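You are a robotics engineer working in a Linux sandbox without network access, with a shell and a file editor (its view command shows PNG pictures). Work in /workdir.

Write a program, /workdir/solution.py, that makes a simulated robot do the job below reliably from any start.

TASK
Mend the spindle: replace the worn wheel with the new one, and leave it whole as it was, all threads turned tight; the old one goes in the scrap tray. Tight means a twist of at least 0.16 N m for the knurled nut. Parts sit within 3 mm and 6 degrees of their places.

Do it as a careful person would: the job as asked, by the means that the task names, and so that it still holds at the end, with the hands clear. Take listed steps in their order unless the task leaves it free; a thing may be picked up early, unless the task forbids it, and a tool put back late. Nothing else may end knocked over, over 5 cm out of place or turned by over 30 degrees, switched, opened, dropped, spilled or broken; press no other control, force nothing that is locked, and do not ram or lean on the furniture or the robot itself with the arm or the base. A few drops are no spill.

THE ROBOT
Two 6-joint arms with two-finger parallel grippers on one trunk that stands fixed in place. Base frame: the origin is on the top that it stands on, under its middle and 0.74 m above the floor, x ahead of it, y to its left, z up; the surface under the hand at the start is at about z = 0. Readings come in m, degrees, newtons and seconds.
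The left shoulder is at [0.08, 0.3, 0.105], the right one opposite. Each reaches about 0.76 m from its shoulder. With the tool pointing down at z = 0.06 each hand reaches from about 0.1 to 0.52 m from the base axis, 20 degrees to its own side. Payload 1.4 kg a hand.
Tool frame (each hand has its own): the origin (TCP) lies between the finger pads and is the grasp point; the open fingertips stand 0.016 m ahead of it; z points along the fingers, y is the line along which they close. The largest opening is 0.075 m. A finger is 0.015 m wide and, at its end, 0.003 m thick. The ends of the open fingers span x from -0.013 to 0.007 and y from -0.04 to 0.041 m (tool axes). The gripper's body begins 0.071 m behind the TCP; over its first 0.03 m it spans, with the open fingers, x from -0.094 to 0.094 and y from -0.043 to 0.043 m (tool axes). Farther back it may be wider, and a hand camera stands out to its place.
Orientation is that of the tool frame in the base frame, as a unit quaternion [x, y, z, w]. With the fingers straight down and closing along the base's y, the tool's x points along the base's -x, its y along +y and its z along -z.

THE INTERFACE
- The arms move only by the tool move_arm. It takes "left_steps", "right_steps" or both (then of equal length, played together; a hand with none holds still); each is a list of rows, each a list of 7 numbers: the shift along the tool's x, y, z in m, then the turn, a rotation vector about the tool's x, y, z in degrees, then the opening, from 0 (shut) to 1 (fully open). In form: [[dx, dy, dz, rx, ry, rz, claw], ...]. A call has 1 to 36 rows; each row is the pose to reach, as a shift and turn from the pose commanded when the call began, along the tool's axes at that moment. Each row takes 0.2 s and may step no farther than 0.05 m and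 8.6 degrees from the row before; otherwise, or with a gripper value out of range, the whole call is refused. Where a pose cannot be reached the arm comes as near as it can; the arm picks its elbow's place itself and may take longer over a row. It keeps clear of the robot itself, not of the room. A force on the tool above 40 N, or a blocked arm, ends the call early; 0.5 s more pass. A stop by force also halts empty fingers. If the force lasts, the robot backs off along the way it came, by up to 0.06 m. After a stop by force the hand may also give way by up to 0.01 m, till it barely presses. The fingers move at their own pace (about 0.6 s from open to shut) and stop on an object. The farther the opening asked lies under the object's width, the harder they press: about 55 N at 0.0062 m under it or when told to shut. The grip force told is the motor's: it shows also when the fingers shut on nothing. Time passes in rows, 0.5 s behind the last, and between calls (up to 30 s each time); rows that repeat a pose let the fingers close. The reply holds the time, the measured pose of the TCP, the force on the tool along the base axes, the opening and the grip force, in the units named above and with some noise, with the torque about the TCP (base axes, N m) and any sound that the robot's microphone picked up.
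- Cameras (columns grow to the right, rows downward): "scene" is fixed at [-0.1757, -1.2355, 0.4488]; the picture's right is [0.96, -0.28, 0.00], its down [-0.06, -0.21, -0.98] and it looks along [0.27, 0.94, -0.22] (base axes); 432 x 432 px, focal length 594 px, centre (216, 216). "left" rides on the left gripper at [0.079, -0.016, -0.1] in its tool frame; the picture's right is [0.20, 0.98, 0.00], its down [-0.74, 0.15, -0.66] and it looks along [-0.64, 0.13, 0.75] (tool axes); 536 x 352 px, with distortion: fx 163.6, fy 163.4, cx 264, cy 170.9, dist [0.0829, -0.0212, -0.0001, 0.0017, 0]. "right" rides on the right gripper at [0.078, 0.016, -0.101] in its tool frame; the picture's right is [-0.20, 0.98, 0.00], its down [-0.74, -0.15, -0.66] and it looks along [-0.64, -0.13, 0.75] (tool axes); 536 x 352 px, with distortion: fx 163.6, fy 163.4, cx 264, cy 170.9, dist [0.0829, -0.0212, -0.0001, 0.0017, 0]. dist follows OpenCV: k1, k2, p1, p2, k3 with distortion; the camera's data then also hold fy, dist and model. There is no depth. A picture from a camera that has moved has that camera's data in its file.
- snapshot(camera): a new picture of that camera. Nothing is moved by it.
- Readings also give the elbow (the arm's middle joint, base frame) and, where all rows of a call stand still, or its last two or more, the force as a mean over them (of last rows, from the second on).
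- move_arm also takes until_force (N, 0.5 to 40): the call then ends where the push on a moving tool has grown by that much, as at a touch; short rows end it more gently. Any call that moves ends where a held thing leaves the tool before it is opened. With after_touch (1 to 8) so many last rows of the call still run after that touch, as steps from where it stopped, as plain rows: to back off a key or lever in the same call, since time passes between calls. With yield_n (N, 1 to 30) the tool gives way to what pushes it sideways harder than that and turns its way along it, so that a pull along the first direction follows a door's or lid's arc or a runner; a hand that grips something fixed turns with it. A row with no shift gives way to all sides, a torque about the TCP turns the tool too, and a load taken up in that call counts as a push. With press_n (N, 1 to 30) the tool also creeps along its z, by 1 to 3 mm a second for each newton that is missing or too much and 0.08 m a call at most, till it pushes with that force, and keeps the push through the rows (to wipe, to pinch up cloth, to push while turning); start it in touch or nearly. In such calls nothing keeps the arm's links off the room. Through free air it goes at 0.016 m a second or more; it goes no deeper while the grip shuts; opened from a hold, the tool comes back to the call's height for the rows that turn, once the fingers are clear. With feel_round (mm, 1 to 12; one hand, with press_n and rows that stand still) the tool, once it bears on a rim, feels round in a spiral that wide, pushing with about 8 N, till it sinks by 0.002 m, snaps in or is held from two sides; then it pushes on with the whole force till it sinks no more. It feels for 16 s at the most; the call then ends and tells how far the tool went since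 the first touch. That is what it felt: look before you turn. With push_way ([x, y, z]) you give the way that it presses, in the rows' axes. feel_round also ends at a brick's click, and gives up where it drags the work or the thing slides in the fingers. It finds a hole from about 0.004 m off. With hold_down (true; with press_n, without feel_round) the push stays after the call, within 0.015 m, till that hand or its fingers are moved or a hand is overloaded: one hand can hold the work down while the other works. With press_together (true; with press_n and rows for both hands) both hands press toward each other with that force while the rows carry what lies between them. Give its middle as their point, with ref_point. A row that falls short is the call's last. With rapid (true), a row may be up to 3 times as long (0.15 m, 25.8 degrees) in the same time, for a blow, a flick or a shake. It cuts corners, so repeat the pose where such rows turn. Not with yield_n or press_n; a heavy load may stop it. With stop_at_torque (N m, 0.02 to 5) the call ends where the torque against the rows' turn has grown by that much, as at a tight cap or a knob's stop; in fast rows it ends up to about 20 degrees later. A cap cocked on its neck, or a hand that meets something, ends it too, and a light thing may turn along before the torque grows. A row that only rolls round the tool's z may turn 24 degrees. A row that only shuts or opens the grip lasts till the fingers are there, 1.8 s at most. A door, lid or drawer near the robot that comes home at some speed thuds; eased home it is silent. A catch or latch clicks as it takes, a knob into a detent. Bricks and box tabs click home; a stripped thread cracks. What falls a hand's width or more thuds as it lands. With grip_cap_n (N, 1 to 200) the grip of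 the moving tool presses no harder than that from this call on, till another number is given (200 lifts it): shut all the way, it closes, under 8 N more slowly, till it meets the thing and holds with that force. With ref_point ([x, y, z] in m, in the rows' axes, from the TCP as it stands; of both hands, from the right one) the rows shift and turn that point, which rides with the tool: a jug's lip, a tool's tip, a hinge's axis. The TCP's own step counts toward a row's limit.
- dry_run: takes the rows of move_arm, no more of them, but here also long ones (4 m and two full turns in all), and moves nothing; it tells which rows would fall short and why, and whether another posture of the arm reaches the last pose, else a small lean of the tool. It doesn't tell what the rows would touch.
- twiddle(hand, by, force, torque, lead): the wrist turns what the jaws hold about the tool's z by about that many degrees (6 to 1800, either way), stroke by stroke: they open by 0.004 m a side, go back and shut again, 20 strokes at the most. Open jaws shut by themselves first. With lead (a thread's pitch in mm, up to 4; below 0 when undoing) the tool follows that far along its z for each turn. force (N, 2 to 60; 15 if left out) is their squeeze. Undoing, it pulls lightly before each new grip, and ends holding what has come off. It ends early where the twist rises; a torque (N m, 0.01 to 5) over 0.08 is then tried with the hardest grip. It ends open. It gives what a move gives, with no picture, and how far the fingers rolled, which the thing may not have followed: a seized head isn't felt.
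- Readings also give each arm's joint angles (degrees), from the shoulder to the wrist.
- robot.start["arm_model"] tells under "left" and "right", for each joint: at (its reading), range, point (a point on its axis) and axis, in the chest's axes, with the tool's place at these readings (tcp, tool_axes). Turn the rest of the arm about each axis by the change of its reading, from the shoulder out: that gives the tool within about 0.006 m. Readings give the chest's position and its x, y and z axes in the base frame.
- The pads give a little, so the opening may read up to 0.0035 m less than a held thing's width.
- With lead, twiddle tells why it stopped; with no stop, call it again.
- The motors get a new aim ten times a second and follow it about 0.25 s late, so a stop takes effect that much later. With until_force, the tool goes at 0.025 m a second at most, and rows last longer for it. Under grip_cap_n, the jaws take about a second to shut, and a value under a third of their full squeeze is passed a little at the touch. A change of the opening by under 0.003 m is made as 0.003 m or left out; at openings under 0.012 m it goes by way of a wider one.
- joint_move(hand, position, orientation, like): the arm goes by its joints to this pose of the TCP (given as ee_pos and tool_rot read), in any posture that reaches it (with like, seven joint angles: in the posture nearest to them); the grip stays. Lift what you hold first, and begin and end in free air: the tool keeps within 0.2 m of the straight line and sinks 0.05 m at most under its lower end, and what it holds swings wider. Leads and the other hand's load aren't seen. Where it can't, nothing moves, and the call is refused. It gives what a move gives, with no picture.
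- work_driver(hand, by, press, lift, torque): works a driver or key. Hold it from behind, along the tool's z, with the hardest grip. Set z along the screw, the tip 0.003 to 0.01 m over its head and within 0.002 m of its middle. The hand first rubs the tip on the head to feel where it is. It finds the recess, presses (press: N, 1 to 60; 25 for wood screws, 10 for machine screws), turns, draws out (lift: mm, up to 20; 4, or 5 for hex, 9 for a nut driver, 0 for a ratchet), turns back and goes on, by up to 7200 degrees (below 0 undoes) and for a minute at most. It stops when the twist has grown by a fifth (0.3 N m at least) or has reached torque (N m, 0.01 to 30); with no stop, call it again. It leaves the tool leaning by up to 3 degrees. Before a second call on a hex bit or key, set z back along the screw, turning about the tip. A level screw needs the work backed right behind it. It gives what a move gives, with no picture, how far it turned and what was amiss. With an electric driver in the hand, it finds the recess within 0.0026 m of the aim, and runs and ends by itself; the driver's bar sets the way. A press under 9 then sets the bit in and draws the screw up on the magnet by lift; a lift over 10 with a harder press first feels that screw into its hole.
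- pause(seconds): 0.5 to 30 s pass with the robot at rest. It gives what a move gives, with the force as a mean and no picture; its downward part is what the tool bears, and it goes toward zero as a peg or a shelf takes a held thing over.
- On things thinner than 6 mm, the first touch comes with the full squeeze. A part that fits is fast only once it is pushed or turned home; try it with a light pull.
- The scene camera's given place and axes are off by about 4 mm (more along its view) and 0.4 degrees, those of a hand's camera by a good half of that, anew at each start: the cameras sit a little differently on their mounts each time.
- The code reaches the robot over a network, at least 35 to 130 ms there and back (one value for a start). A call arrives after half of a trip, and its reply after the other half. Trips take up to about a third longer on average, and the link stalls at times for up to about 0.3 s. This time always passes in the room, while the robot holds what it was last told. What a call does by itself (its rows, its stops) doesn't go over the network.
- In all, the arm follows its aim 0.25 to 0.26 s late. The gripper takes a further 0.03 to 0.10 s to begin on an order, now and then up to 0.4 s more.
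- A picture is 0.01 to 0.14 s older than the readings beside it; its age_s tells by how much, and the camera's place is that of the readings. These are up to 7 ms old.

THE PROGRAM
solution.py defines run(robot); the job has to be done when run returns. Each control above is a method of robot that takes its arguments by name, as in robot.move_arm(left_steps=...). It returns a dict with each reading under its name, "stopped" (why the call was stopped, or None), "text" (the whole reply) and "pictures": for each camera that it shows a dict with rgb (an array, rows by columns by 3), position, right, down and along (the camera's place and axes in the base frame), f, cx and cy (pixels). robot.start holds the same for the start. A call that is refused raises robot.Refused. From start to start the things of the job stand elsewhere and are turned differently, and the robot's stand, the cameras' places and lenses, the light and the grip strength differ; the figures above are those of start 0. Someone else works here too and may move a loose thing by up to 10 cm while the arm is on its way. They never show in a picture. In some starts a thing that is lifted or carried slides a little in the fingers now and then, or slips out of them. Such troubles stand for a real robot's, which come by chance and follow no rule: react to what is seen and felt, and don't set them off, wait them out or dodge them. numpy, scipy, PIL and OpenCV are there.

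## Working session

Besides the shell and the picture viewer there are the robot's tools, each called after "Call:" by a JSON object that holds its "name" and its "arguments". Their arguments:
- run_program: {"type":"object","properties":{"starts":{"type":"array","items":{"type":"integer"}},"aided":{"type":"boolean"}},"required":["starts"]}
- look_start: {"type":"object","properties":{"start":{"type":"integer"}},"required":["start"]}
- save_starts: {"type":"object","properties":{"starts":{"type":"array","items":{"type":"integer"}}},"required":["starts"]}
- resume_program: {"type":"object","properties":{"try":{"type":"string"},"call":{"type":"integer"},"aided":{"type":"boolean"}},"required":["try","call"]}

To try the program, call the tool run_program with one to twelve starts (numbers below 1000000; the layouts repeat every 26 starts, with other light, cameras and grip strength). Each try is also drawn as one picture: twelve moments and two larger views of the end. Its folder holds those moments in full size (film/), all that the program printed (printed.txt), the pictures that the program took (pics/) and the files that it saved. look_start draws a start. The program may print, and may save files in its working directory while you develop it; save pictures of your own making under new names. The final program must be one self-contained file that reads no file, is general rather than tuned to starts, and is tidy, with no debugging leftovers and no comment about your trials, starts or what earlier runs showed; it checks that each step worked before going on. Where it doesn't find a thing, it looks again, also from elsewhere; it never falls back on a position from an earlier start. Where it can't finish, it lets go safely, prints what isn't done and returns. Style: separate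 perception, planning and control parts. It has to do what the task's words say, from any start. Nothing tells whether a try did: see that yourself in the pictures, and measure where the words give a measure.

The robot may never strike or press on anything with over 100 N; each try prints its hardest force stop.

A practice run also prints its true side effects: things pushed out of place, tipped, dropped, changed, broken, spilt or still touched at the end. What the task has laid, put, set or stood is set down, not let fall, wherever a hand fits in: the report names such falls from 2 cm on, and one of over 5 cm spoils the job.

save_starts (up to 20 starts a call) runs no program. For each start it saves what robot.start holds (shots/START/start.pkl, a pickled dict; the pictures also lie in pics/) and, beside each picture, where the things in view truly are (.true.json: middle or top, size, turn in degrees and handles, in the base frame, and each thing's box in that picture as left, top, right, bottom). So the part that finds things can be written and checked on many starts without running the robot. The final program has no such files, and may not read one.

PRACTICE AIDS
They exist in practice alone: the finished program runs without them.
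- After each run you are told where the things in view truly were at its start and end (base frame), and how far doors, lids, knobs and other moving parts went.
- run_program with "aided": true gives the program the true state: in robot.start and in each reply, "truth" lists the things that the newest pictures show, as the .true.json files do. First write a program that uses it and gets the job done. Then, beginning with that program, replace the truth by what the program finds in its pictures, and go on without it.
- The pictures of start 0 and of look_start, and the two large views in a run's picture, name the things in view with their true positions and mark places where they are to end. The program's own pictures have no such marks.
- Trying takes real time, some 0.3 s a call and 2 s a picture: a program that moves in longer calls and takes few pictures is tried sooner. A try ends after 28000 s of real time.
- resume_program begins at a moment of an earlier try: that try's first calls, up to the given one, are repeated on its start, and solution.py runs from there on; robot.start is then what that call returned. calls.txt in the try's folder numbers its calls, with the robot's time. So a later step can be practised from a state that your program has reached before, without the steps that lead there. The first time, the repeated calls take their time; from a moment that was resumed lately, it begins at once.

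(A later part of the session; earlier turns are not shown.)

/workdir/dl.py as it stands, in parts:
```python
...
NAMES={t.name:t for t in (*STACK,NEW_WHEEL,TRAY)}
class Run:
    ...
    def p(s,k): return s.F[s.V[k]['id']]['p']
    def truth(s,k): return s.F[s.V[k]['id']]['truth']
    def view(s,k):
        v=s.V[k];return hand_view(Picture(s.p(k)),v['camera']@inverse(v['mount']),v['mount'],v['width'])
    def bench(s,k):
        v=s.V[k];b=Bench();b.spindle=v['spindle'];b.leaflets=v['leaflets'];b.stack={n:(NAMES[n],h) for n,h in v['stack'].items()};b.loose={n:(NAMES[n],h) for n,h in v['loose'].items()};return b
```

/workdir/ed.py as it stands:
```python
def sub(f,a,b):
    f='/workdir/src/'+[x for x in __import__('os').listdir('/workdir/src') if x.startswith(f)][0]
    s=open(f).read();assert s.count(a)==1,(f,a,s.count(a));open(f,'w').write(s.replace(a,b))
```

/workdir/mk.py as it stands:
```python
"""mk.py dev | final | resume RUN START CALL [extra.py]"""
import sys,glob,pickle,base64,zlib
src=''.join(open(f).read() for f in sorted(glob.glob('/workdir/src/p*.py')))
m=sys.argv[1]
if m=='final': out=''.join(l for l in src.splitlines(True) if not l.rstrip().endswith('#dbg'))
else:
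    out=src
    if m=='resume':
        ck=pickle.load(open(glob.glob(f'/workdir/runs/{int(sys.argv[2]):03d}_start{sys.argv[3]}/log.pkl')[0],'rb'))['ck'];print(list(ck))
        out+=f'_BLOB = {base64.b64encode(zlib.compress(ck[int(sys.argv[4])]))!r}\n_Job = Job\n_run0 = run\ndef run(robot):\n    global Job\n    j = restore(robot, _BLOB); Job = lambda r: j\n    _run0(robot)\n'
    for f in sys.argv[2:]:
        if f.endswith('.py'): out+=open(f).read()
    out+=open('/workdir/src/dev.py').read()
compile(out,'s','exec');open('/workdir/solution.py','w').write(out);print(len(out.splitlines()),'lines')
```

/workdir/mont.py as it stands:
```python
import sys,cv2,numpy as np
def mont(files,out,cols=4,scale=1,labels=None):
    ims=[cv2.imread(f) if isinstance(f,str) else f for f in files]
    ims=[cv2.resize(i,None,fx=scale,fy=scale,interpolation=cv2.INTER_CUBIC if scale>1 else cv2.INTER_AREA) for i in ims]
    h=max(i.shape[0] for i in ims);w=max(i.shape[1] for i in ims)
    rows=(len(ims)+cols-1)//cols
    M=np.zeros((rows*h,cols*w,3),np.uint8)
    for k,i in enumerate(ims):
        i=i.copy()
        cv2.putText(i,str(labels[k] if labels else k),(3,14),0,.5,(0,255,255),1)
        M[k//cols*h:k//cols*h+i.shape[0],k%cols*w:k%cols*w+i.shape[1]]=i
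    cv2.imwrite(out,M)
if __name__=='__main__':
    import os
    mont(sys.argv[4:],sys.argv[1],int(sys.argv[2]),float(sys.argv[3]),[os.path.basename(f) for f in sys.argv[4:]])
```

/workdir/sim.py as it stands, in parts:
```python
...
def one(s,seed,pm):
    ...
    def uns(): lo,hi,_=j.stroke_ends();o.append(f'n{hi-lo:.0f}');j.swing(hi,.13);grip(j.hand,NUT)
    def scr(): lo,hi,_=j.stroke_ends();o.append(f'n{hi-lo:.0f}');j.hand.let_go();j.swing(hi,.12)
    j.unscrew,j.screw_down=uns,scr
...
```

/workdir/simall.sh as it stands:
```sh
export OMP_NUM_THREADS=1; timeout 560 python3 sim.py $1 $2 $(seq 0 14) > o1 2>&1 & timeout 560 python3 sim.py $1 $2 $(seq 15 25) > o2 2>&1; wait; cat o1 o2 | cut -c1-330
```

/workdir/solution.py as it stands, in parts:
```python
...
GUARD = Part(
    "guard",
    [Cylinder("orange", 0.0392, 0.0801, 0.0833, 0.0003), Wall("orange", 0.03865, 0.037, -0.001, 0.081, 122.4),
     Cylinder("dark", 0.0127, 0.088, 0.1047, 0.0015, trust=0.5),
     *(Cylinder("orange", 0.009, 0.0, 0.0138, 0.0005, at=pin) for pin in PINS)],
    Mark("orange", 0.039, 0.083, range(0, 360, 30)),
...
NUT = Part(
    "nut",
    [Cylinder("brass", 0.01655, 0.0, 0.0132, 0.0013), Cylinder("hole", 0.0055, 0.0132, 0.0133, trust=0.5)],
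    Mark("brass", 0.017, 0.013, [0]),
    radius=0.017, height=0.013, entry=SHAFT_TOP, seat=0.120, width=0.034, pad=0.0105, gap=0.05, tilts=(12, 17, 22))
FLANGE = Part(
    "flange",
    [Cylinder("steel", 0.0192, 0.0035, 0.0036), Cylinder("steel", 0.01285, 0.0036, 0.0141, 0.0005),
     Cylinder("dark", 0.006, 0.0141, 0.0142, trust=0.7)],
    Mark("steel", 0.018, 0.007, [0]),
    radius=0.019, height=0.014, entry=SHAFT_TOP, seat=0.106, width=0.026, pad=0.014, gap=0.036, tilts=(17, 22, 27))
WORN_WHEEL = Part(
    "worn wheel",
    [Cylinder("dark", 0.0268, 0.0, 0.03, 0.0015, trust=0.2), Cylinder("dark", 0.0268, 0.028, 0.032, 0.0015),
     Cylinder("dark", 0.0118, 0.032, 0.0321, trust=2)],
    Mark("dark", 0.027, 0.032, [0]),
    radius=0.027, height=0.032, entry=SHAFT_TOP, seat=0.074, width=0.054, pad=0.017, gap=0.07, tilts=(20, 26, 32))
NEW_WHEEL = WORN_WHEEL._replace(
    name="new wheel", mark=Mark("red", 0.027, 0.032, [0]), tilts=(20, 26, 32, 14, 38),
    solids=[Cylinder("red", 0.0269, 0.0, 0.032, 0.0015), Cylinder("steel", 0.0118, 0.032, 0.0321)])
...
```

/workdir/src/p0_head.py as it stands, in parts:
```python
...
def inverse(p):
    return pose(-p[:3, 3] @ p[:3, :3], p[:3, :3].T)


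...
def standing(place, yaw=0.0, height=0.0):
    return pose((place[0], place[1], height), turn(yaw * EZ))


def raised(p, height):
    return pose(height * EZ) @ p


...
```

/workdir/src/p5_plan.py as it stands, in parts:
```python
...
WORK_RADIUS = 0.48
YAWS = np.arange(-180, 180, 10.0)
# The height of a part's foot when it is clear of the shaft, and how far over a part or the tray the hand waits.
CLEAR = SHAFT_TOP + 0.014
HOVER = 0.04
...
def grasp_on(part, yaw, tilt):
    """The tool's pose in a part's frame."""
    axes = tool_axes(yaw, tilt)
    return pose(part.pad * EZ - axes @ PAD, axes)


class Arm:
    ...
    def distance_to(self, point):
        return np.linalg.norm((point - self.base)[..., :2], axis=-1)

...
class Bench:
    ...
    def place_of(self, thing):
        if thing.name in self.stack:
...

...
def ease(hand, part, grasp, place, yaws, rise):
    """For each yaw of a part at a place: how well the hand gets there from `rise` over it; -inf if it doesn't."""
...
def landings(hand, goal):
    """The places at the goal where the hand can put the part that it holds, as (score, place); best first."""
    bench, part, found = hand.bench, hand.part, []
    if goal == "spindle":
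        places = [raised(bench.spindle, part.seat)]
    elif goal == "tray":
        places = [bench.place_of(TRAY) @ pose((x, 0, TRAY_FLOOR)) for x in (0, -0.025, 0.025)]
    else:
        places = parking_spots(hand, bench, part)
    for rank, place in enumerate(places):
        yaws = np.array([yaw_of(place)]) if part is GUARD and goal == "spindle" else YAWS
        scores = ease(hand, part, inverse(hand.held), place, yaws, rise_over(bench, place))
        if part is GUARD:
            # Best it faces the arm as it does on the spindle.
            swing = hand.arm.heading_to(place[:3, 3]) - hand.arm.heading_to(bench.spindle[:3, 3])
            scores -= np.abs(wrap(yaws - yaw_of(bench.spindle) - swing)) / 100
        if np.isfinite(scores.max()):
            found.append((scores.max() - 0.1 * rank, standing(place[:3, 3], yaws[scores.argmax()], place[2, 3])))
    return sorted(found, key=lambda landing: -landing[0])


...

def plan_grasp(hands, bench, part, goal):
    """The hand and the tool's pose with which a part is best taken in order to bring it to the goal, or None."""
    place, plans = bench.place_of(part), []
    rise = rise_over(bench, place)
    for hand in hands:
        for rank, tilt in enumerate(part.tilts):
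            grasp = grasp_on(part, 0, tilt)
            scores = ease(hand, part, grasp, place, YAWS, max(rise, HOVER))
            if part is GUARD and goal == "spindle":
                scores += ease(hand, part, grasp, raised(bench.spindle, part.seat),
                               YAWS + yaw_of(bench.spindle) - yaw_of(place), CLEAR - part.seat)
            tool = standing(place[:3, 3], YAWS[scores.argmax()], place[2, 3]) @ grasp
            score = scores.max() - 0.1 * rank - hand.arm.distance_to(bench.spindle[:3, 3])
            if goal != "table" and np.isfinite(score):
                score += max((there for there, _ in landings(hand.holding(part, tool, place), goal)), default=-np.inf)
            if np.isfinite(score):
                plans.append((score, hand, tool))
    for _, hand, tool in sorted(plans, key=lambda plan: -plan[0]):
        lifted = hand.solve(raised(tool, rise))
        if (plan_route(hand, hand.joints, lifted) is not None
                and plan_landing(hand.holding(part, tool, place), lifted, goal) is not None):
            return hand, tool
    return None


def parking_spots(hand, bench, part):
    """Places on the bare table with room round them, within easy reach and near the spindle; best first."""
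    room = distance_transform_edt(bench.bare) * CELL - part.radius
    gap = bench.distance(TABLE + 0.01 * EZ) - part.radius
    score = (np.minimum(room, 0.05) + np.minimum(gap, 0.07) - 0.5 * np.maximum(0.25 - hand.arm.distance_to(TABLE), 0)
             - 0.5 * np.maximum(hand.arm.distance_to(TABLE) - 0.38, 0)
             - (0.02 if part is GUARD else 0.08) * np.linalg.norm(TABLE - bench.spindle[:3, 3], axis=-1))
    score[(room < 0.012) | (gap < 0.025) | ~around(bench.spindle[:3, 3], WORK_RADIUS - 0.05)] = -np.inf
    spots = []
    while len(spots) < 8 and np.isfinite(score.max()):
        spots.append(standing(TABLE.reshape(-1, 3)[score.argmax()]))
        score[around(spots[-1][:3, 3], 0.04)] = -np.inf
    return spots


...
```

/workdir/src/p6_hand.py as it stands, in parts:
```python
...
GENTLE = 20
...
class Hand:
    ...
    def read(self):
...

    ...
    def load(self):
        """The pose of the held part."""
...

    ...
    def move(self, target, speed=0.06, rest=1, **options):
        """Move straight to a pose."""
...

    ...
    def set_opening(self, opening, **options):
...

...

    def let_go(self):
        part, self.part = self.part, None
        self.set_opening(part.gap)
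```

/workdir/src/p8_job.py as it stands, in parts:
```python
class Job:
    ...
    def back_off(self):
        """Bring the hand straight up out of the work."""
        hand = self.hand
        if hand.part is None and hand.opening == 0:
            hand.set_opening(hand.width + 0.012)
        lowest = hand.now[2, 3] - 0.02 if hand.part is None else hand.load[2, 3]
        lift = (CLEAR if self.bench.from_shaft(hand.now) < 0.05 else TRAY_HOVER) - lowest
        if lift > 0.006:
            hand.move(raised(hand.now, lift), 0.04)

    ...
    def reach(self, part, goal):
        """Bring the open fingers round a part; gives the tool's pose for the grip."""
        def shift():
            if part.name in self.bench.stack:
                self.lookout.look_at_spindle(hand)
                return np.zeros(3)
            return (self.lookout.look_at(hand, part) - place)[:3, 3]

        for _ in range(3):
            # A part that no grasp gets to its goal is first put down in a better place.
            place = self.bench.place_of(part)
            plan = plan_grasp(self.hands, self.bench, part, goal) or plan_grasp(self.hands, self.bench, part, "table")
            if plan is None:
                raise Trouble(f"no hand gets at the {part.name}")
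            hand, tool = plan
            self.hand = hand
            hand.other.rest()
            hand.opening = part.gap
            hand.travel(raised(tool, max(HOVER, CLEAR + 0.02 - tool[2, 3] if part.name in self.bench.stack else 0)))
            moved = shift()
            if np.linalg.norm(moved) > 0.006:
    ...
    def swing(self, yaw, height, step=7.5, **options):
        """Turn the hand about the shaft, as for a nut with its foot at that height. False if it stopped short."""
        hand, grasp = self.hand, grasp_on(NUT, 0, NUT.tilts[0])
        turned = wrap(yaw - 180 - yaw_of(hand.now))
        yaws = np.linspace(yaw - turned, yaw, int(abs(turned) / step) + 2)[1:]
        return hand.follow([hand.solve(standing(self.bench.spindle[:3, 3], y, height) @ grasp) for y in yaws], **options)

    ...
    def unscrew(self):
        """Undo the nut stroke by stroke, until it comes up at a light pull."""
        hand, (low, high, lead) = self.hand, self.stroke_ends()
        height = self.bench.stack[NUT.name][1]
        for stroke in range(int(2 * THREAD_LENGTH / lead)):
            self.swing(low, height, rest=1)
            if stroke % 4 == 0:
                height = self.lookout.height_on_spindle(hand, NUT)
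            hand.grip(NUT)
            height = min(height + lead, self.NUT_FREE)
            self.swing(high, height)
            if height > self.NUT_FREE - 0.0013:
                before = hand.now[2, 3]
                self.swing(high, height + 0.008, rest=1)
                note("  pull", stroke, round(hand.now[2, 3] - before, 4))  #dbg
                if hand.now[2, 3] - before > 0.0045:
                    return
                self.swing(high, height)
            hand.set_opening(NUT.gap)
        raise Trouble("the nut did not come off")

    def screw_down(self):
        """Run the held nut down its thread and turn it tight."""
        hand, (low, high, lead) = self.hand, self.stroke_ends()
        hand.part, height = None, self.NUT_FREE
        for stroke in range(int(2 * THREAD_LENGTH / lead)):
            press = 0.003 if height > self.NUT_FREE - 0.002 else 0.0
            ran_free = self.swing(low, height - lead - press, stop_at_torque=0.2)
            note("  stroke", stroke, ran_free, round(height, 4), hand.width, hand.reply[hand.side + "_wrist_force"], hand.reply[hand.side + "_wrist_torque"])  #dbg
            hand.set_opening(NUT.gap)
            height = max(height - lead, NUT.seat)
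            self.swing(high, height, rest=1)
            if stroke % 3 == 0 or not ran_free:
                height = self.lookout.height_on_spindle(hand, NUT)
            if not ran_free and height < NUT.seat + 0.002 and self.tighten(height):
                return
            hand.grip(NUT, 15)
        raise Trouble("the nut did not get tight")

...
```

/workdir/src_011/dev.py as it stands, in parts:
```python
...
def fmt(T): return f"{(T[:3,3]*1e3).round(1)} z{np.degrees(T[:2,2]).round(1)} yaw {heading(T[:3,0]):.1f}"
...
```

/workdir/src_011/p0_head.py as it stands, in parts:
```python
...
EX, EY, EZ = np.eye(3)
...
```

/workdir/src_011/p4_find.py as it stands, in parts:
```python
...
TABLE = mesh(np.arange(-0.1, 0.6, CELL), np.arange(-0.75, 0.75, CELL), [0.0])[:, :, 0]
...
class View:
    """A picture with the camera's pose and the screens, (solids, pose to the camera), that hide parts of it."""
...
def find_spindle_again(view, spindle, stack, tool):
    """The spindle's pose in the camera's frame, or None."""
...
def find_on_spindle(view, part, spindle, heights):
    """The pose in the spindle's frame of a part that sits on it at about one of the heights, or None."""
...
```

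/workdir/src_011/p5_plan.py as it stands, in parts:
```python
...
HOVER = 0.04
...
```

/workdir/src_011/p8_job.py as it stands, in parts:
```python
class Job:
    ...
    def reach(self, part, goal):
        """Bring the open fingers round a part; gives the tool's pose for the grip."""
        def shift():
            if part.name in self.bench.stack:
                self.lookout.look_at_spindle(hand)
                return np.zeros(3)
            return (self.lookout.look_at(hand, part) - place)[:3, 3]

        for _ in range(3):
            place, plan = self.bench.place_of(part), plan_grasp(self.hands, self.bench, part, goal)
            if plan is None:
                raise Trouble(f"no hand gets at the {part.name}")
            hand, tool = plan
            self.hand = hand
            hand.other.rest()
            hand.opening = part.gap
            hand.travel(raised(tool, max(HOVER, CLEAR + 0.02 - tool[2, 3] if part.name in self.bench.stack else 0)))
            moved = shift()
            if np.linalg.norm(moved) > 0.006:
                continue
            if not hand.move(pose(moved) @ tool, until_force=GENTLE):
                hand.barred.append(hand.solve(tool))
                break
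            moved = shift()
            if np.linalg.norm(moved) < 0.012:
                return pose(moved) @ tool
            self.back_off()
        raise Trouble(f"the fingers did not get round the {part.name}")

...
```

```bash
cd /workdir && bash simall.sh 1 0.4 | grep -E "FAIL|<|Error| [0-9]{3}s$"; bash simall.sh 2 0.4 | grep -E "FAIL|<|Error| [0-9]{3}s$"
```

```text
0 FAIL no hand gets at the flange guR20 n120 nuR17 flR6 mv(fl 0.32,-0.01) woR17 mv(tr 0.10,0.14) neR17 <no hand gets at the flange.> top0.15 c169 47s
2 FAIL no hand gets at the new wheel guR20 n120 nuR17 mv(nu 0.27,-0.28) flR6 woR18 mv(tr 0.20,0.17) <no hand gets at the new wheel.> top0.15 c127 12s
5 FAIL no hand gets at the new wheel guR20 mv(gu 0.26,-0.50) n120 nuR17 flR6 mv(fl 0.39,-0.46) woR18 mv(ne 0.12,-0.23) <no hand gets at the new wheel.> top0.15 c128 14s
21 FAIL no hand gets at the new wheel guR20 n120 nuR17 flR6 mv(fl 0.18,-0.46) woR18 mv(ne 0.16,-0.29) <no hand gets at the new wheel.> top0.15 c128 13s
22 FAIL no hand gets at the new wheel guR20 n120 nuR17 flR6 mv(fl 0.32,-0.46) woR17 mv(tr 0.15,0.12) <no hand gets at the new wheel.> top0.15 c137 11s
0 FAIL no hand gets at the new wheel guR20 mv(gu 0.18,-0.64) n120 nuR17 flR6 woR18 mv(ne 0.17,-0.31) <no hand gets at the new wheel.> top0.15 c135 11s
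2 FAIL no hand gets at the new wheel guR20 n120 nuR17 flR6 mv(fl 0.18,-0.46) woR18 mv(tr 0.16,0.17) <no hand gets at the new wheel.> top0.15 c137 14s
4 FAIL no hand gets at the new wheel guR20 mv(gu 0.23,-0.38) n120 nuR17 mv(nu 0.33,-0.42) flR6 woR18 mv(ne 0.16,-0.25) <no hand gets at the new wheel.> top0.15 c128 14s
17 FAIL no hand gets at the nut guR20 n120 nuR17 mv(nu 0.47,-0.31) flR6 woL18 mv(tr 0.32,0.30) mv(ne 0.23,-0.23) neR30 flR28 <no hand gets at the nut.> top0.15 c187 11s
20 ok guR20 mv(gu 0.28,-0.27) n120 nuR17 flR6 mv(fl 0.38,-0.27) woR18 mv(tr 0.23,0.22) <this hand does not get to the tray.> woR25 mv(ne 0.20,-0.27) neR14 flR13 nuR32 n120 guR54 top0.15 c300 12s
```

```bash
cd /workdir && cat > d2.py <<'E'
from sim import *
from rs import why
for s,seed in((2,1),(22,1),(2,2),(0,1),(17,2)):
    j=one(s,seed,.4);b=j.bench;part=j.to_do[0][0];pl=b.place_of(part);print({k:v[1][:2,3].round(3) for k,v in b.loose.items()},fmt(b.leaflets[0]))
    for h in j.hands:
        print(h.side,h.arm.distance_to(pl[:3,3]).round(3),{t:int(np.isfinite(ease(h,part,grasp_on(part,0,t),pl,YAWS,HOVER)).sum()) for t in(-30,-20,-10,0,8,14,20,26,38,50)})
h=j.hands[1];b.loose={};b.leaflets=[];print(h.arm.low,h.arm.high)
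for d in (.06,.08,.1,.11,.12,.13,.14,.16,.45,.5,.55):
    pl=standing(h.arm.base+d*EX);print(d,{t:int(np.isfinite(ease(h,NEW_WHEEL,grasp_on(NEW_WHEEL,0,t),pl,YAWS,HOVER)).sum()) for t in(-30,-20,-10,0,8,14,20,26,38,50)})
print([ (s,round(min(np.hypot(truth(s)['new wheel']['centre'][0]-.08,truth(s)['new wheel']['centre'][1]+y) for y in(-.3,.3)),3)) for s in range(26)])
E
OMP_NUM_THREADS=1 python3 d2.py | sed 's/np.float64//g; s/array//g' | cut -c1-420
```

```text
2 FAIL no hand gets at the new wheel guR20 n120 nuR17 mv(nu 0.27,-0.28) flR6 woR18 mv(tr 0.20,0.17) <no hand gets at the new wheel.> top0.15 c127 12s
{'new wheel': ([ 0.172, -0.246]), 'guard': ([ 0.32, -0.36]), 'nut': ([ 0.271, -0.285]), 'flange': ([ 0.23, -0.49]), 'tray': ([0.202, 0.167]), 'worn wheel': ([0.202, 0.167])} [387.9 -15.4   0. ] z[0. 0.] yaw -1.0
left 0.55 {-30: 0, -20: 0, -10: 0, 0: 0, 8: 0, 14: 0, 20: 0, 26: 0, 38: 0, 50: 0}
right 0.116 {-30: 5, -20: 5, -10: 3, 0: 2, 8: 1, 14: 0, 20: 0, 26: 0, 38: 0, 50: 0}
22 FAIL no hand gets at the new wheel guR20 n120 nuR17 flR6 mv(fl 0.32,-0.46) woR17 mv(tr 0.15,0.12) <no hand gets at the new wheel.> top0.15 c137 12s
{'new wheel': ([ 0.184, -0.362]), 'guard': ([ 0.21, -0.55]), 'nut': ([ 0.33, -0.51]), 'flange': ([ 0.315, -0.457]), 'tray': ([0.148, 0.121]), 'worn wheel': ([0.148, 0.121])} [ 340.  -207.4    0. ] z[0. 0.] yaw 0.0
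left 0.679 {-30: 0, -20: 0, -10: 0, 0: 0, 8: 0, 14: 0, 20: 0, 26: 0, 38: 0, 50: 0}
right 0.122 {-30: 8, -20: 8, -10: 6, 0: 4, 8: 1, 14: 0, 20: 0, 26: 0, 38: 0, 50: 0}
2 FAIL no hand gets at the new wheel guR20 n120 nuR17 flR6 mv(fl 0.18,-0.46) woR18 mv(tr 0.16,0.17) <no hand gets at the new wheel.> top0.15 c137 14s
{'new wheel': ([ 0.174, -0.235]), 'guard': ([ 0.32, -0.35]), 'nut': ([ 0.46, -0.31]), 'flange': ([ 0.184, -0.458]), 'tray': ([0.164, 0.168]), 'worn wheel': ([0.164, 0.168])} [385.3  -3.9   0. ] z[0. 0.] yaw -1.0
left 0.54 {-30: 0, -20: 0, -10: 0, 0: 0, 8: 0, 14: 0, 20: 0, 26: 0, 38: 0, 50: 1}
right 0.113 {-30: 5, -20: 4, -10: 3, 0: 2, 8: 1, 14: 0, 20: 0, 26: 0, 38: 0, 50: 0}
0 FAIL no hand gets at the flange guR20 n120 nuR17 flR6 mv(fl 0.32,-0.01) woR17 mv(tr 0.10,0.14) neR17 <no hand gets at the flange.> top0.15 c169 49s
{'guard': ([ 0.21, -0.55]), 'nut': ([ 0.35, -0.56]), 'flange': ([ 0.322, -0.007]), 'tray': ([0.097, 0.142]), 'worn wheel': ([0.097, 0.142])} [ 295.6 -257.7    0. ] z[0. 0.] yaw 5.0
left 0.399 {-30: 3, -20: 5, -10: 4, 0: 1, 8: 0, 14: 0, 20: 0, 26: 0, 38: 8, 50: 13}
right 0.391 {-30: 3, -20: 0, -10: 2, 0: 7, 8: 5, 14: 3, 20: 0, 26: 0, 38: 3, 50: 4}
17 FAIL no hand gets at the nut guR20 n120 nuR17 mv(nu 0.47,-0.31) flR6 woL18 mv(tr 0.32,0.30) mv(ne 0.23,-0.23) neR30 flR28 <no hand gets at the nut.> top0.15 c187 13s
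{'guard': ([ 0.31, -0.4 ]), 'nut': ([ 0.469, -0.307]), 'tray': ([0.32 , 0.299]), 'worn wheel': ([0.32 , 0.299])} [373.1 -52.2   0. ] z[0. 0.] yaw 1.0
left 0.715 {-30: 0, -20: 0, -10: 0, 0: 0, 8: 0, 14: 0, 20: 0, 26: 0, 38: 0, 50: 0}
right 0.385 {-30: 6, -20: 2, -10: 0, 0: 2, 8: 1, 14: 0, 20: 0, 26: 0, 38: 4, 50: 3}
[-148.  -88.    2.  -88.  -88. -118.] [148. 118. 175.  88.  88. 118.]
0.06 {-30: 0, -20: 0, -10: 0, 0: 0, 8: 0, 14: 0, 20: 0, 26: 0, 38: 0, 50: 0}
0.08 {-30: 0, -20: 0, -10: 0, 0: 0, 8: 0, 14: 0, 20: 0, 26: 0, 38: 0, 50: 0}
0.1 {-30: 3, -20: 2, -10: 1, 0: 0, 8: 0, 14: 0, 20: 0, 26: 0, 38: 0, 50: 0}
0.11 {-30: 6, -20: 3, -10: 2, 0: 1, 8: 0, 14: 0, 20: 0, 26: 0, 38: 0, 50: 0}
0.12 {-30: 11, -20: 7, -10: 5, 0: 2, 8: 1, 14: 0, 20: 0, 26: 0, 38: 0, 50: 0}
0.13 {-30: 16, -20: 13, -10: 10, 0: 6, 8: 4, 14: 2, 20: 1, 26: 0, 38: 0, 50: 0}
0.14 {-30: 23, -20: 18, -10: 15, 0: 14, 8: 14, 14: 13, 20: 13, 26: 7, 38: 2, 50: 0}
0.16 {-30: 25, -20: 25, -10: 25, 0: 20, 8: 18, 14: 16, 20: 14, 26: 13, 38: 10, 50: 5}
0.45 {-30: 8, -20: 8, -10: 10, 0: 13, 8: 23, 14: 21, 20: 19, 26: 19, 38: 17, 50: 17}
0.5 {-30: 6, -20: 6, -10: 4, 0: 0, 8: 0, 14: 9, 20: 15, 26: 15, 38: 15, 50: 15}
0.55 {-30: 2, -20: 2, -10: 0, 0: 0, 8: 0, 14: 0, 20: 0, 26: 7, 38: 11, 50: 13}
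[(0, (0.148)), (1, (0.214)), (2, (0.106)), (3, (0.156)), (4, (0.206)), (5, (0.14)), (6, (0.177)), (7, (0.161)), (8, (0.168)), (9, (0.162)), (10, (0.29)), (11, (0.281)), (12, (0.204)), (13, (0.173)), (14, (0.162)), (15, (0.151)), (16, (0.088)), (17, (0.195)), (18, (0.144)), (19, (0.206)), (20, (0.186)), (21, (0.126)), (22, (0.119)), (23, (0.182)), (24, (0.184)), (25, (0.231))]
```

```bash
cd /workdir && python3 - <<'E'
from ed import sub
sub('p5','''def plan_grasp(hands, bench, part, goal):
    """The hand and the tool's pose with which a part is best taken in order to bring it to the goal, or None."""
    place, plans = bench.place_of(part), []
''','''def plan_grasp(hands, bench, part, goal):
    """The hand and the tool's pose with which a part is best taken in order to bring it to the goal, or None.

    A part that lies awkwardly is taken in whatever way will do, to be put down in a better place first.
    """
    tilts = part.tilts if part.name in bench.stack else part.tilts + SPARE_TILTS
    return (best_grasp(hands, bench, part, goal, part.tilts, least=0.4)
            or best_grasp(hands, bench, part, "table", tilts, least=-9))


def best_grasp(hands, bench, part, goal, tilts, least):
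    place, plans = bench.place_of(part), []
''')
sub('p5','enumerate(part.tilts):','enumerate(tilts):')
sub('p5','''            if part is GUARD and goal == "spindle":
                scores += ease''','''            scores[scores < least] = -np.inf
            if part is GUARD and goal == "spindle":
                scores += ease''')
sub('p5','score = scores.max() - 0.1 * rank - hand','score = scores.max() - 0.1 * min(rank, 3) - hand')
sub('p5','YAWS = np.arange(-180, 180, 10.0)\n','YAWS = np.arange(-180, 180, 10.0)\nSPARE_TILTS = (8, 0, -10, -20, -30, 35, 42)\n')
sub('p5','''        places = [raised(bench.spindle, part.seat)]
''','''        tilt = -np.degrees(np.arcsin(hand.held[0, 2]))
        places = [raised(bench.spindle, part.seat)] if min(part.tilts) - 7 < tilt < max(part.tilts) + 7 else []
''')
sub('p5','''    score = (np.minimum(room, 0.05) + np.minimum(gap, 0.07) - 0.5 * np.maximum(0.25 - hand.arm.distance_to(TABLE), 0)
             - 0.5 * np.maximum(hand.arm.distance_to(TABLE) - 0.38, 0)
''','''    score = (np.minimum(room, 0.05) + np.interp(gap, (0, 0.07, 0.14), (0, 0.07, 0.095))
             - 0.5 * np.maximum(np.abs(hand.arm.distance_to(TABLE) - 0.315) - 0.065, 0)
''')
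sub('p8','''            # A part that no grasp gets to its goal is first put down in a better place.
            place = self.bench.place_of(part)
            plan = plan_grasp(self.hands, self.bench, part, goal) or plan_grasp(self.hands, self.bench, part, "table")
''','''            place, plan = self.bench.place_of(part), plan_grasp(self.hands, self.bench, part, goal)
''')
sub('p8','''        hand, grasp = self.hand, grasp_on(NUT, 0, NUT.tilts[0])
''','''        hand = self.hand
        grasp = grasp_on(NUT, 0, NUT.tilts[0]) if hand.part is None else inverse(hand.held)
''')
sub('p8','''        hand.part, height = None, self.NUT_FREE
''','''        height = self.NUT_FREE
''')
sub('p8','''            hand.set_opening(NUT.gap)
            height = max(height - lead''','''            hand.let_go(NUT)
            height = max(height - lead''')
sub('p6','''    def let_go(self):
        part, self.part = self.part, None
''','''    def let_go(self, part):
        self.part = None
''')
s=open('src/p8_job.py').read().replace('hand.let_go()','hand.let_go(part)').replace('hand.set_opening(NUT.gap)','hand.let_go(NUT)');open('src/p8_job.py','w').write(s)
s=open('sim.py').read().replace('let_go()','let_go(NUT)');open('sim.py','w').write(s)
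E
bash simall.sh 1 0.4 | grep -E "FAIL|<|Error| [0-9]{3}s$"; bash simall.sh 2 0.4 | grep -E "FAIL|<|Error| [0-9]{3}s$"
```

```text
2 ok guR20 n120 nuR17 mv(nu 0.41,-0.38) flR6 woR18 mv(tr 0.20,0.17) neR31 mv(ne 0.15,-0.44) <the new wheel did not go on the spindle.> neR39 flR36 nuR20 n120 guR101 top0.15 c294 12s
0 ok guR20 mv(gu 0.18,-0.64) n120 nuR17 flR6 woR18 mv(ne 0.17,-0.31) neR23 <the new wheel did not go on the spindle.> neR37 mv(fl 0.26,-0.55) flR33 nuR24 n120 guR119 top0.15 c288 15s
2 ok guR20 n120 nuR17 flR6 mv(fl 0.29,-0.28) woR18 mv(tr 0.16,0.17) neR20 <the new wheel did not go on the spindle.> neR39 flR36 mv(nu 0.50,-0.34) nuR32 n120 guR89 top0.15 c303 14s
4 ok guR20 mv(gu 0.20,-0.44) n120 nuR17 mv(nu 0.37,-0.48) flR6 woR18 mv(ne 0.16,-0.25) neR24 <the new wheel did not go on the spindle.> neR39 mv(fl 0.39,-0.34) flR36 nuR32 n120 guR60 top0.15 c299 18s
17 ok guR20 n120 nuR17 mv(nu 0.47,-0.31) flR6 woL18 mv(tr 0.32,0.30) mv(ne 0.23,-0.23) neR30 flR28 nuR23 <the nut did not go on the spindle.> nuR32 n120 mv(gu 0.39,-0.52) guR119 top0.15 c294 21s
```

```bash
cd /workdir && python3 - <<'E'
from ed import sub
sub('p8','''    def withdraw(self):
        """Put down what is still held and take the hands out of the way."""
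        steps = [self.back_off, self.park] if self.hand.part is not None else []
''','''    def put_down_here(self):
        hand = self.hand
        if hand.part is not None:
            hand.move(raised(hand.now, -0.004 - hand.load[2, 3]), until_force=GENTLE / 2)
            hand.let_go(hand.part)

    def withdraw(self):
        """Put down what is still held and take the hands out of the way."""
        steps = [self.back_off, self.park, self.put_down_here] if self.hand.part is not None else []
''')
E
cat > d3.py <<'E'
from dl import *
res={}
def note(*a):
    if 'on spindle' in a[0]: last.append(a[2])
for n,s in [(9,1),(9,13),(9,20),(11,0),(11,11),(11,25),(11,4),(11,6)]:
    R=Run(n,s);seen_=set()
    for k,V in R.V.items():
        if V['spindle'] is None: continue
        tool=V['camera']@inverse(V['mount'])
        if np.linalg.norm((tool-V['spindle'])[:2,3])>.03 or tool[2,3]<.155: continue
        st=list(V['stack']);key=(tuple(st),V['part'])
        if key in seen_ or V['part']: continue
        seen_.add(key);v=R.view(k);b=R.bench(k)
        sn=find_spindle_again(v,b.spindle,list(b.stack.values()),tool)
        if sn is None: continue
        v=View(v.picture,b.spindle@inverse(sn),v.screens)
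        nxt={0:[WORN_WHEEL,NEW_WHEEL],1:[FLANGE],2:[NUT],3:[GUARD],4:[]}[len(st)]
        for part,there in [(p,0) for p in nxt]+[(NAMES[x],1) for x in st[-1:]]:
            last=[];p=find_on_spindle(v,part,b.spindle,np.arange(part.seat,part.entry+.005,.005) if not there else [part.seat])
            res.setdefault((part.name,there),[]).append(f"{last[0]:.2f}"+('' if p is None else f"@{(p[2,3]-part.seat)*1e3:.1f}"))
for k in sorted(res): print(k,' '.join(res[k]))
E
OMP_NUM_THREADS=1 python3 d3.py; python3 mk.py dev
```

```text
1884 lines
Traceback (most recent call last):
  File "/workdir/d3.py", line 20, in <module>
    res.setdefault((part.name,there),[]).append(f"{last[0]:.2f}"+('' if p is None else f"@{(p[2,3]-part.seat)*1e3:.1f}"))
                                                   ~~~~^^^
IndexError: list index out of range
```

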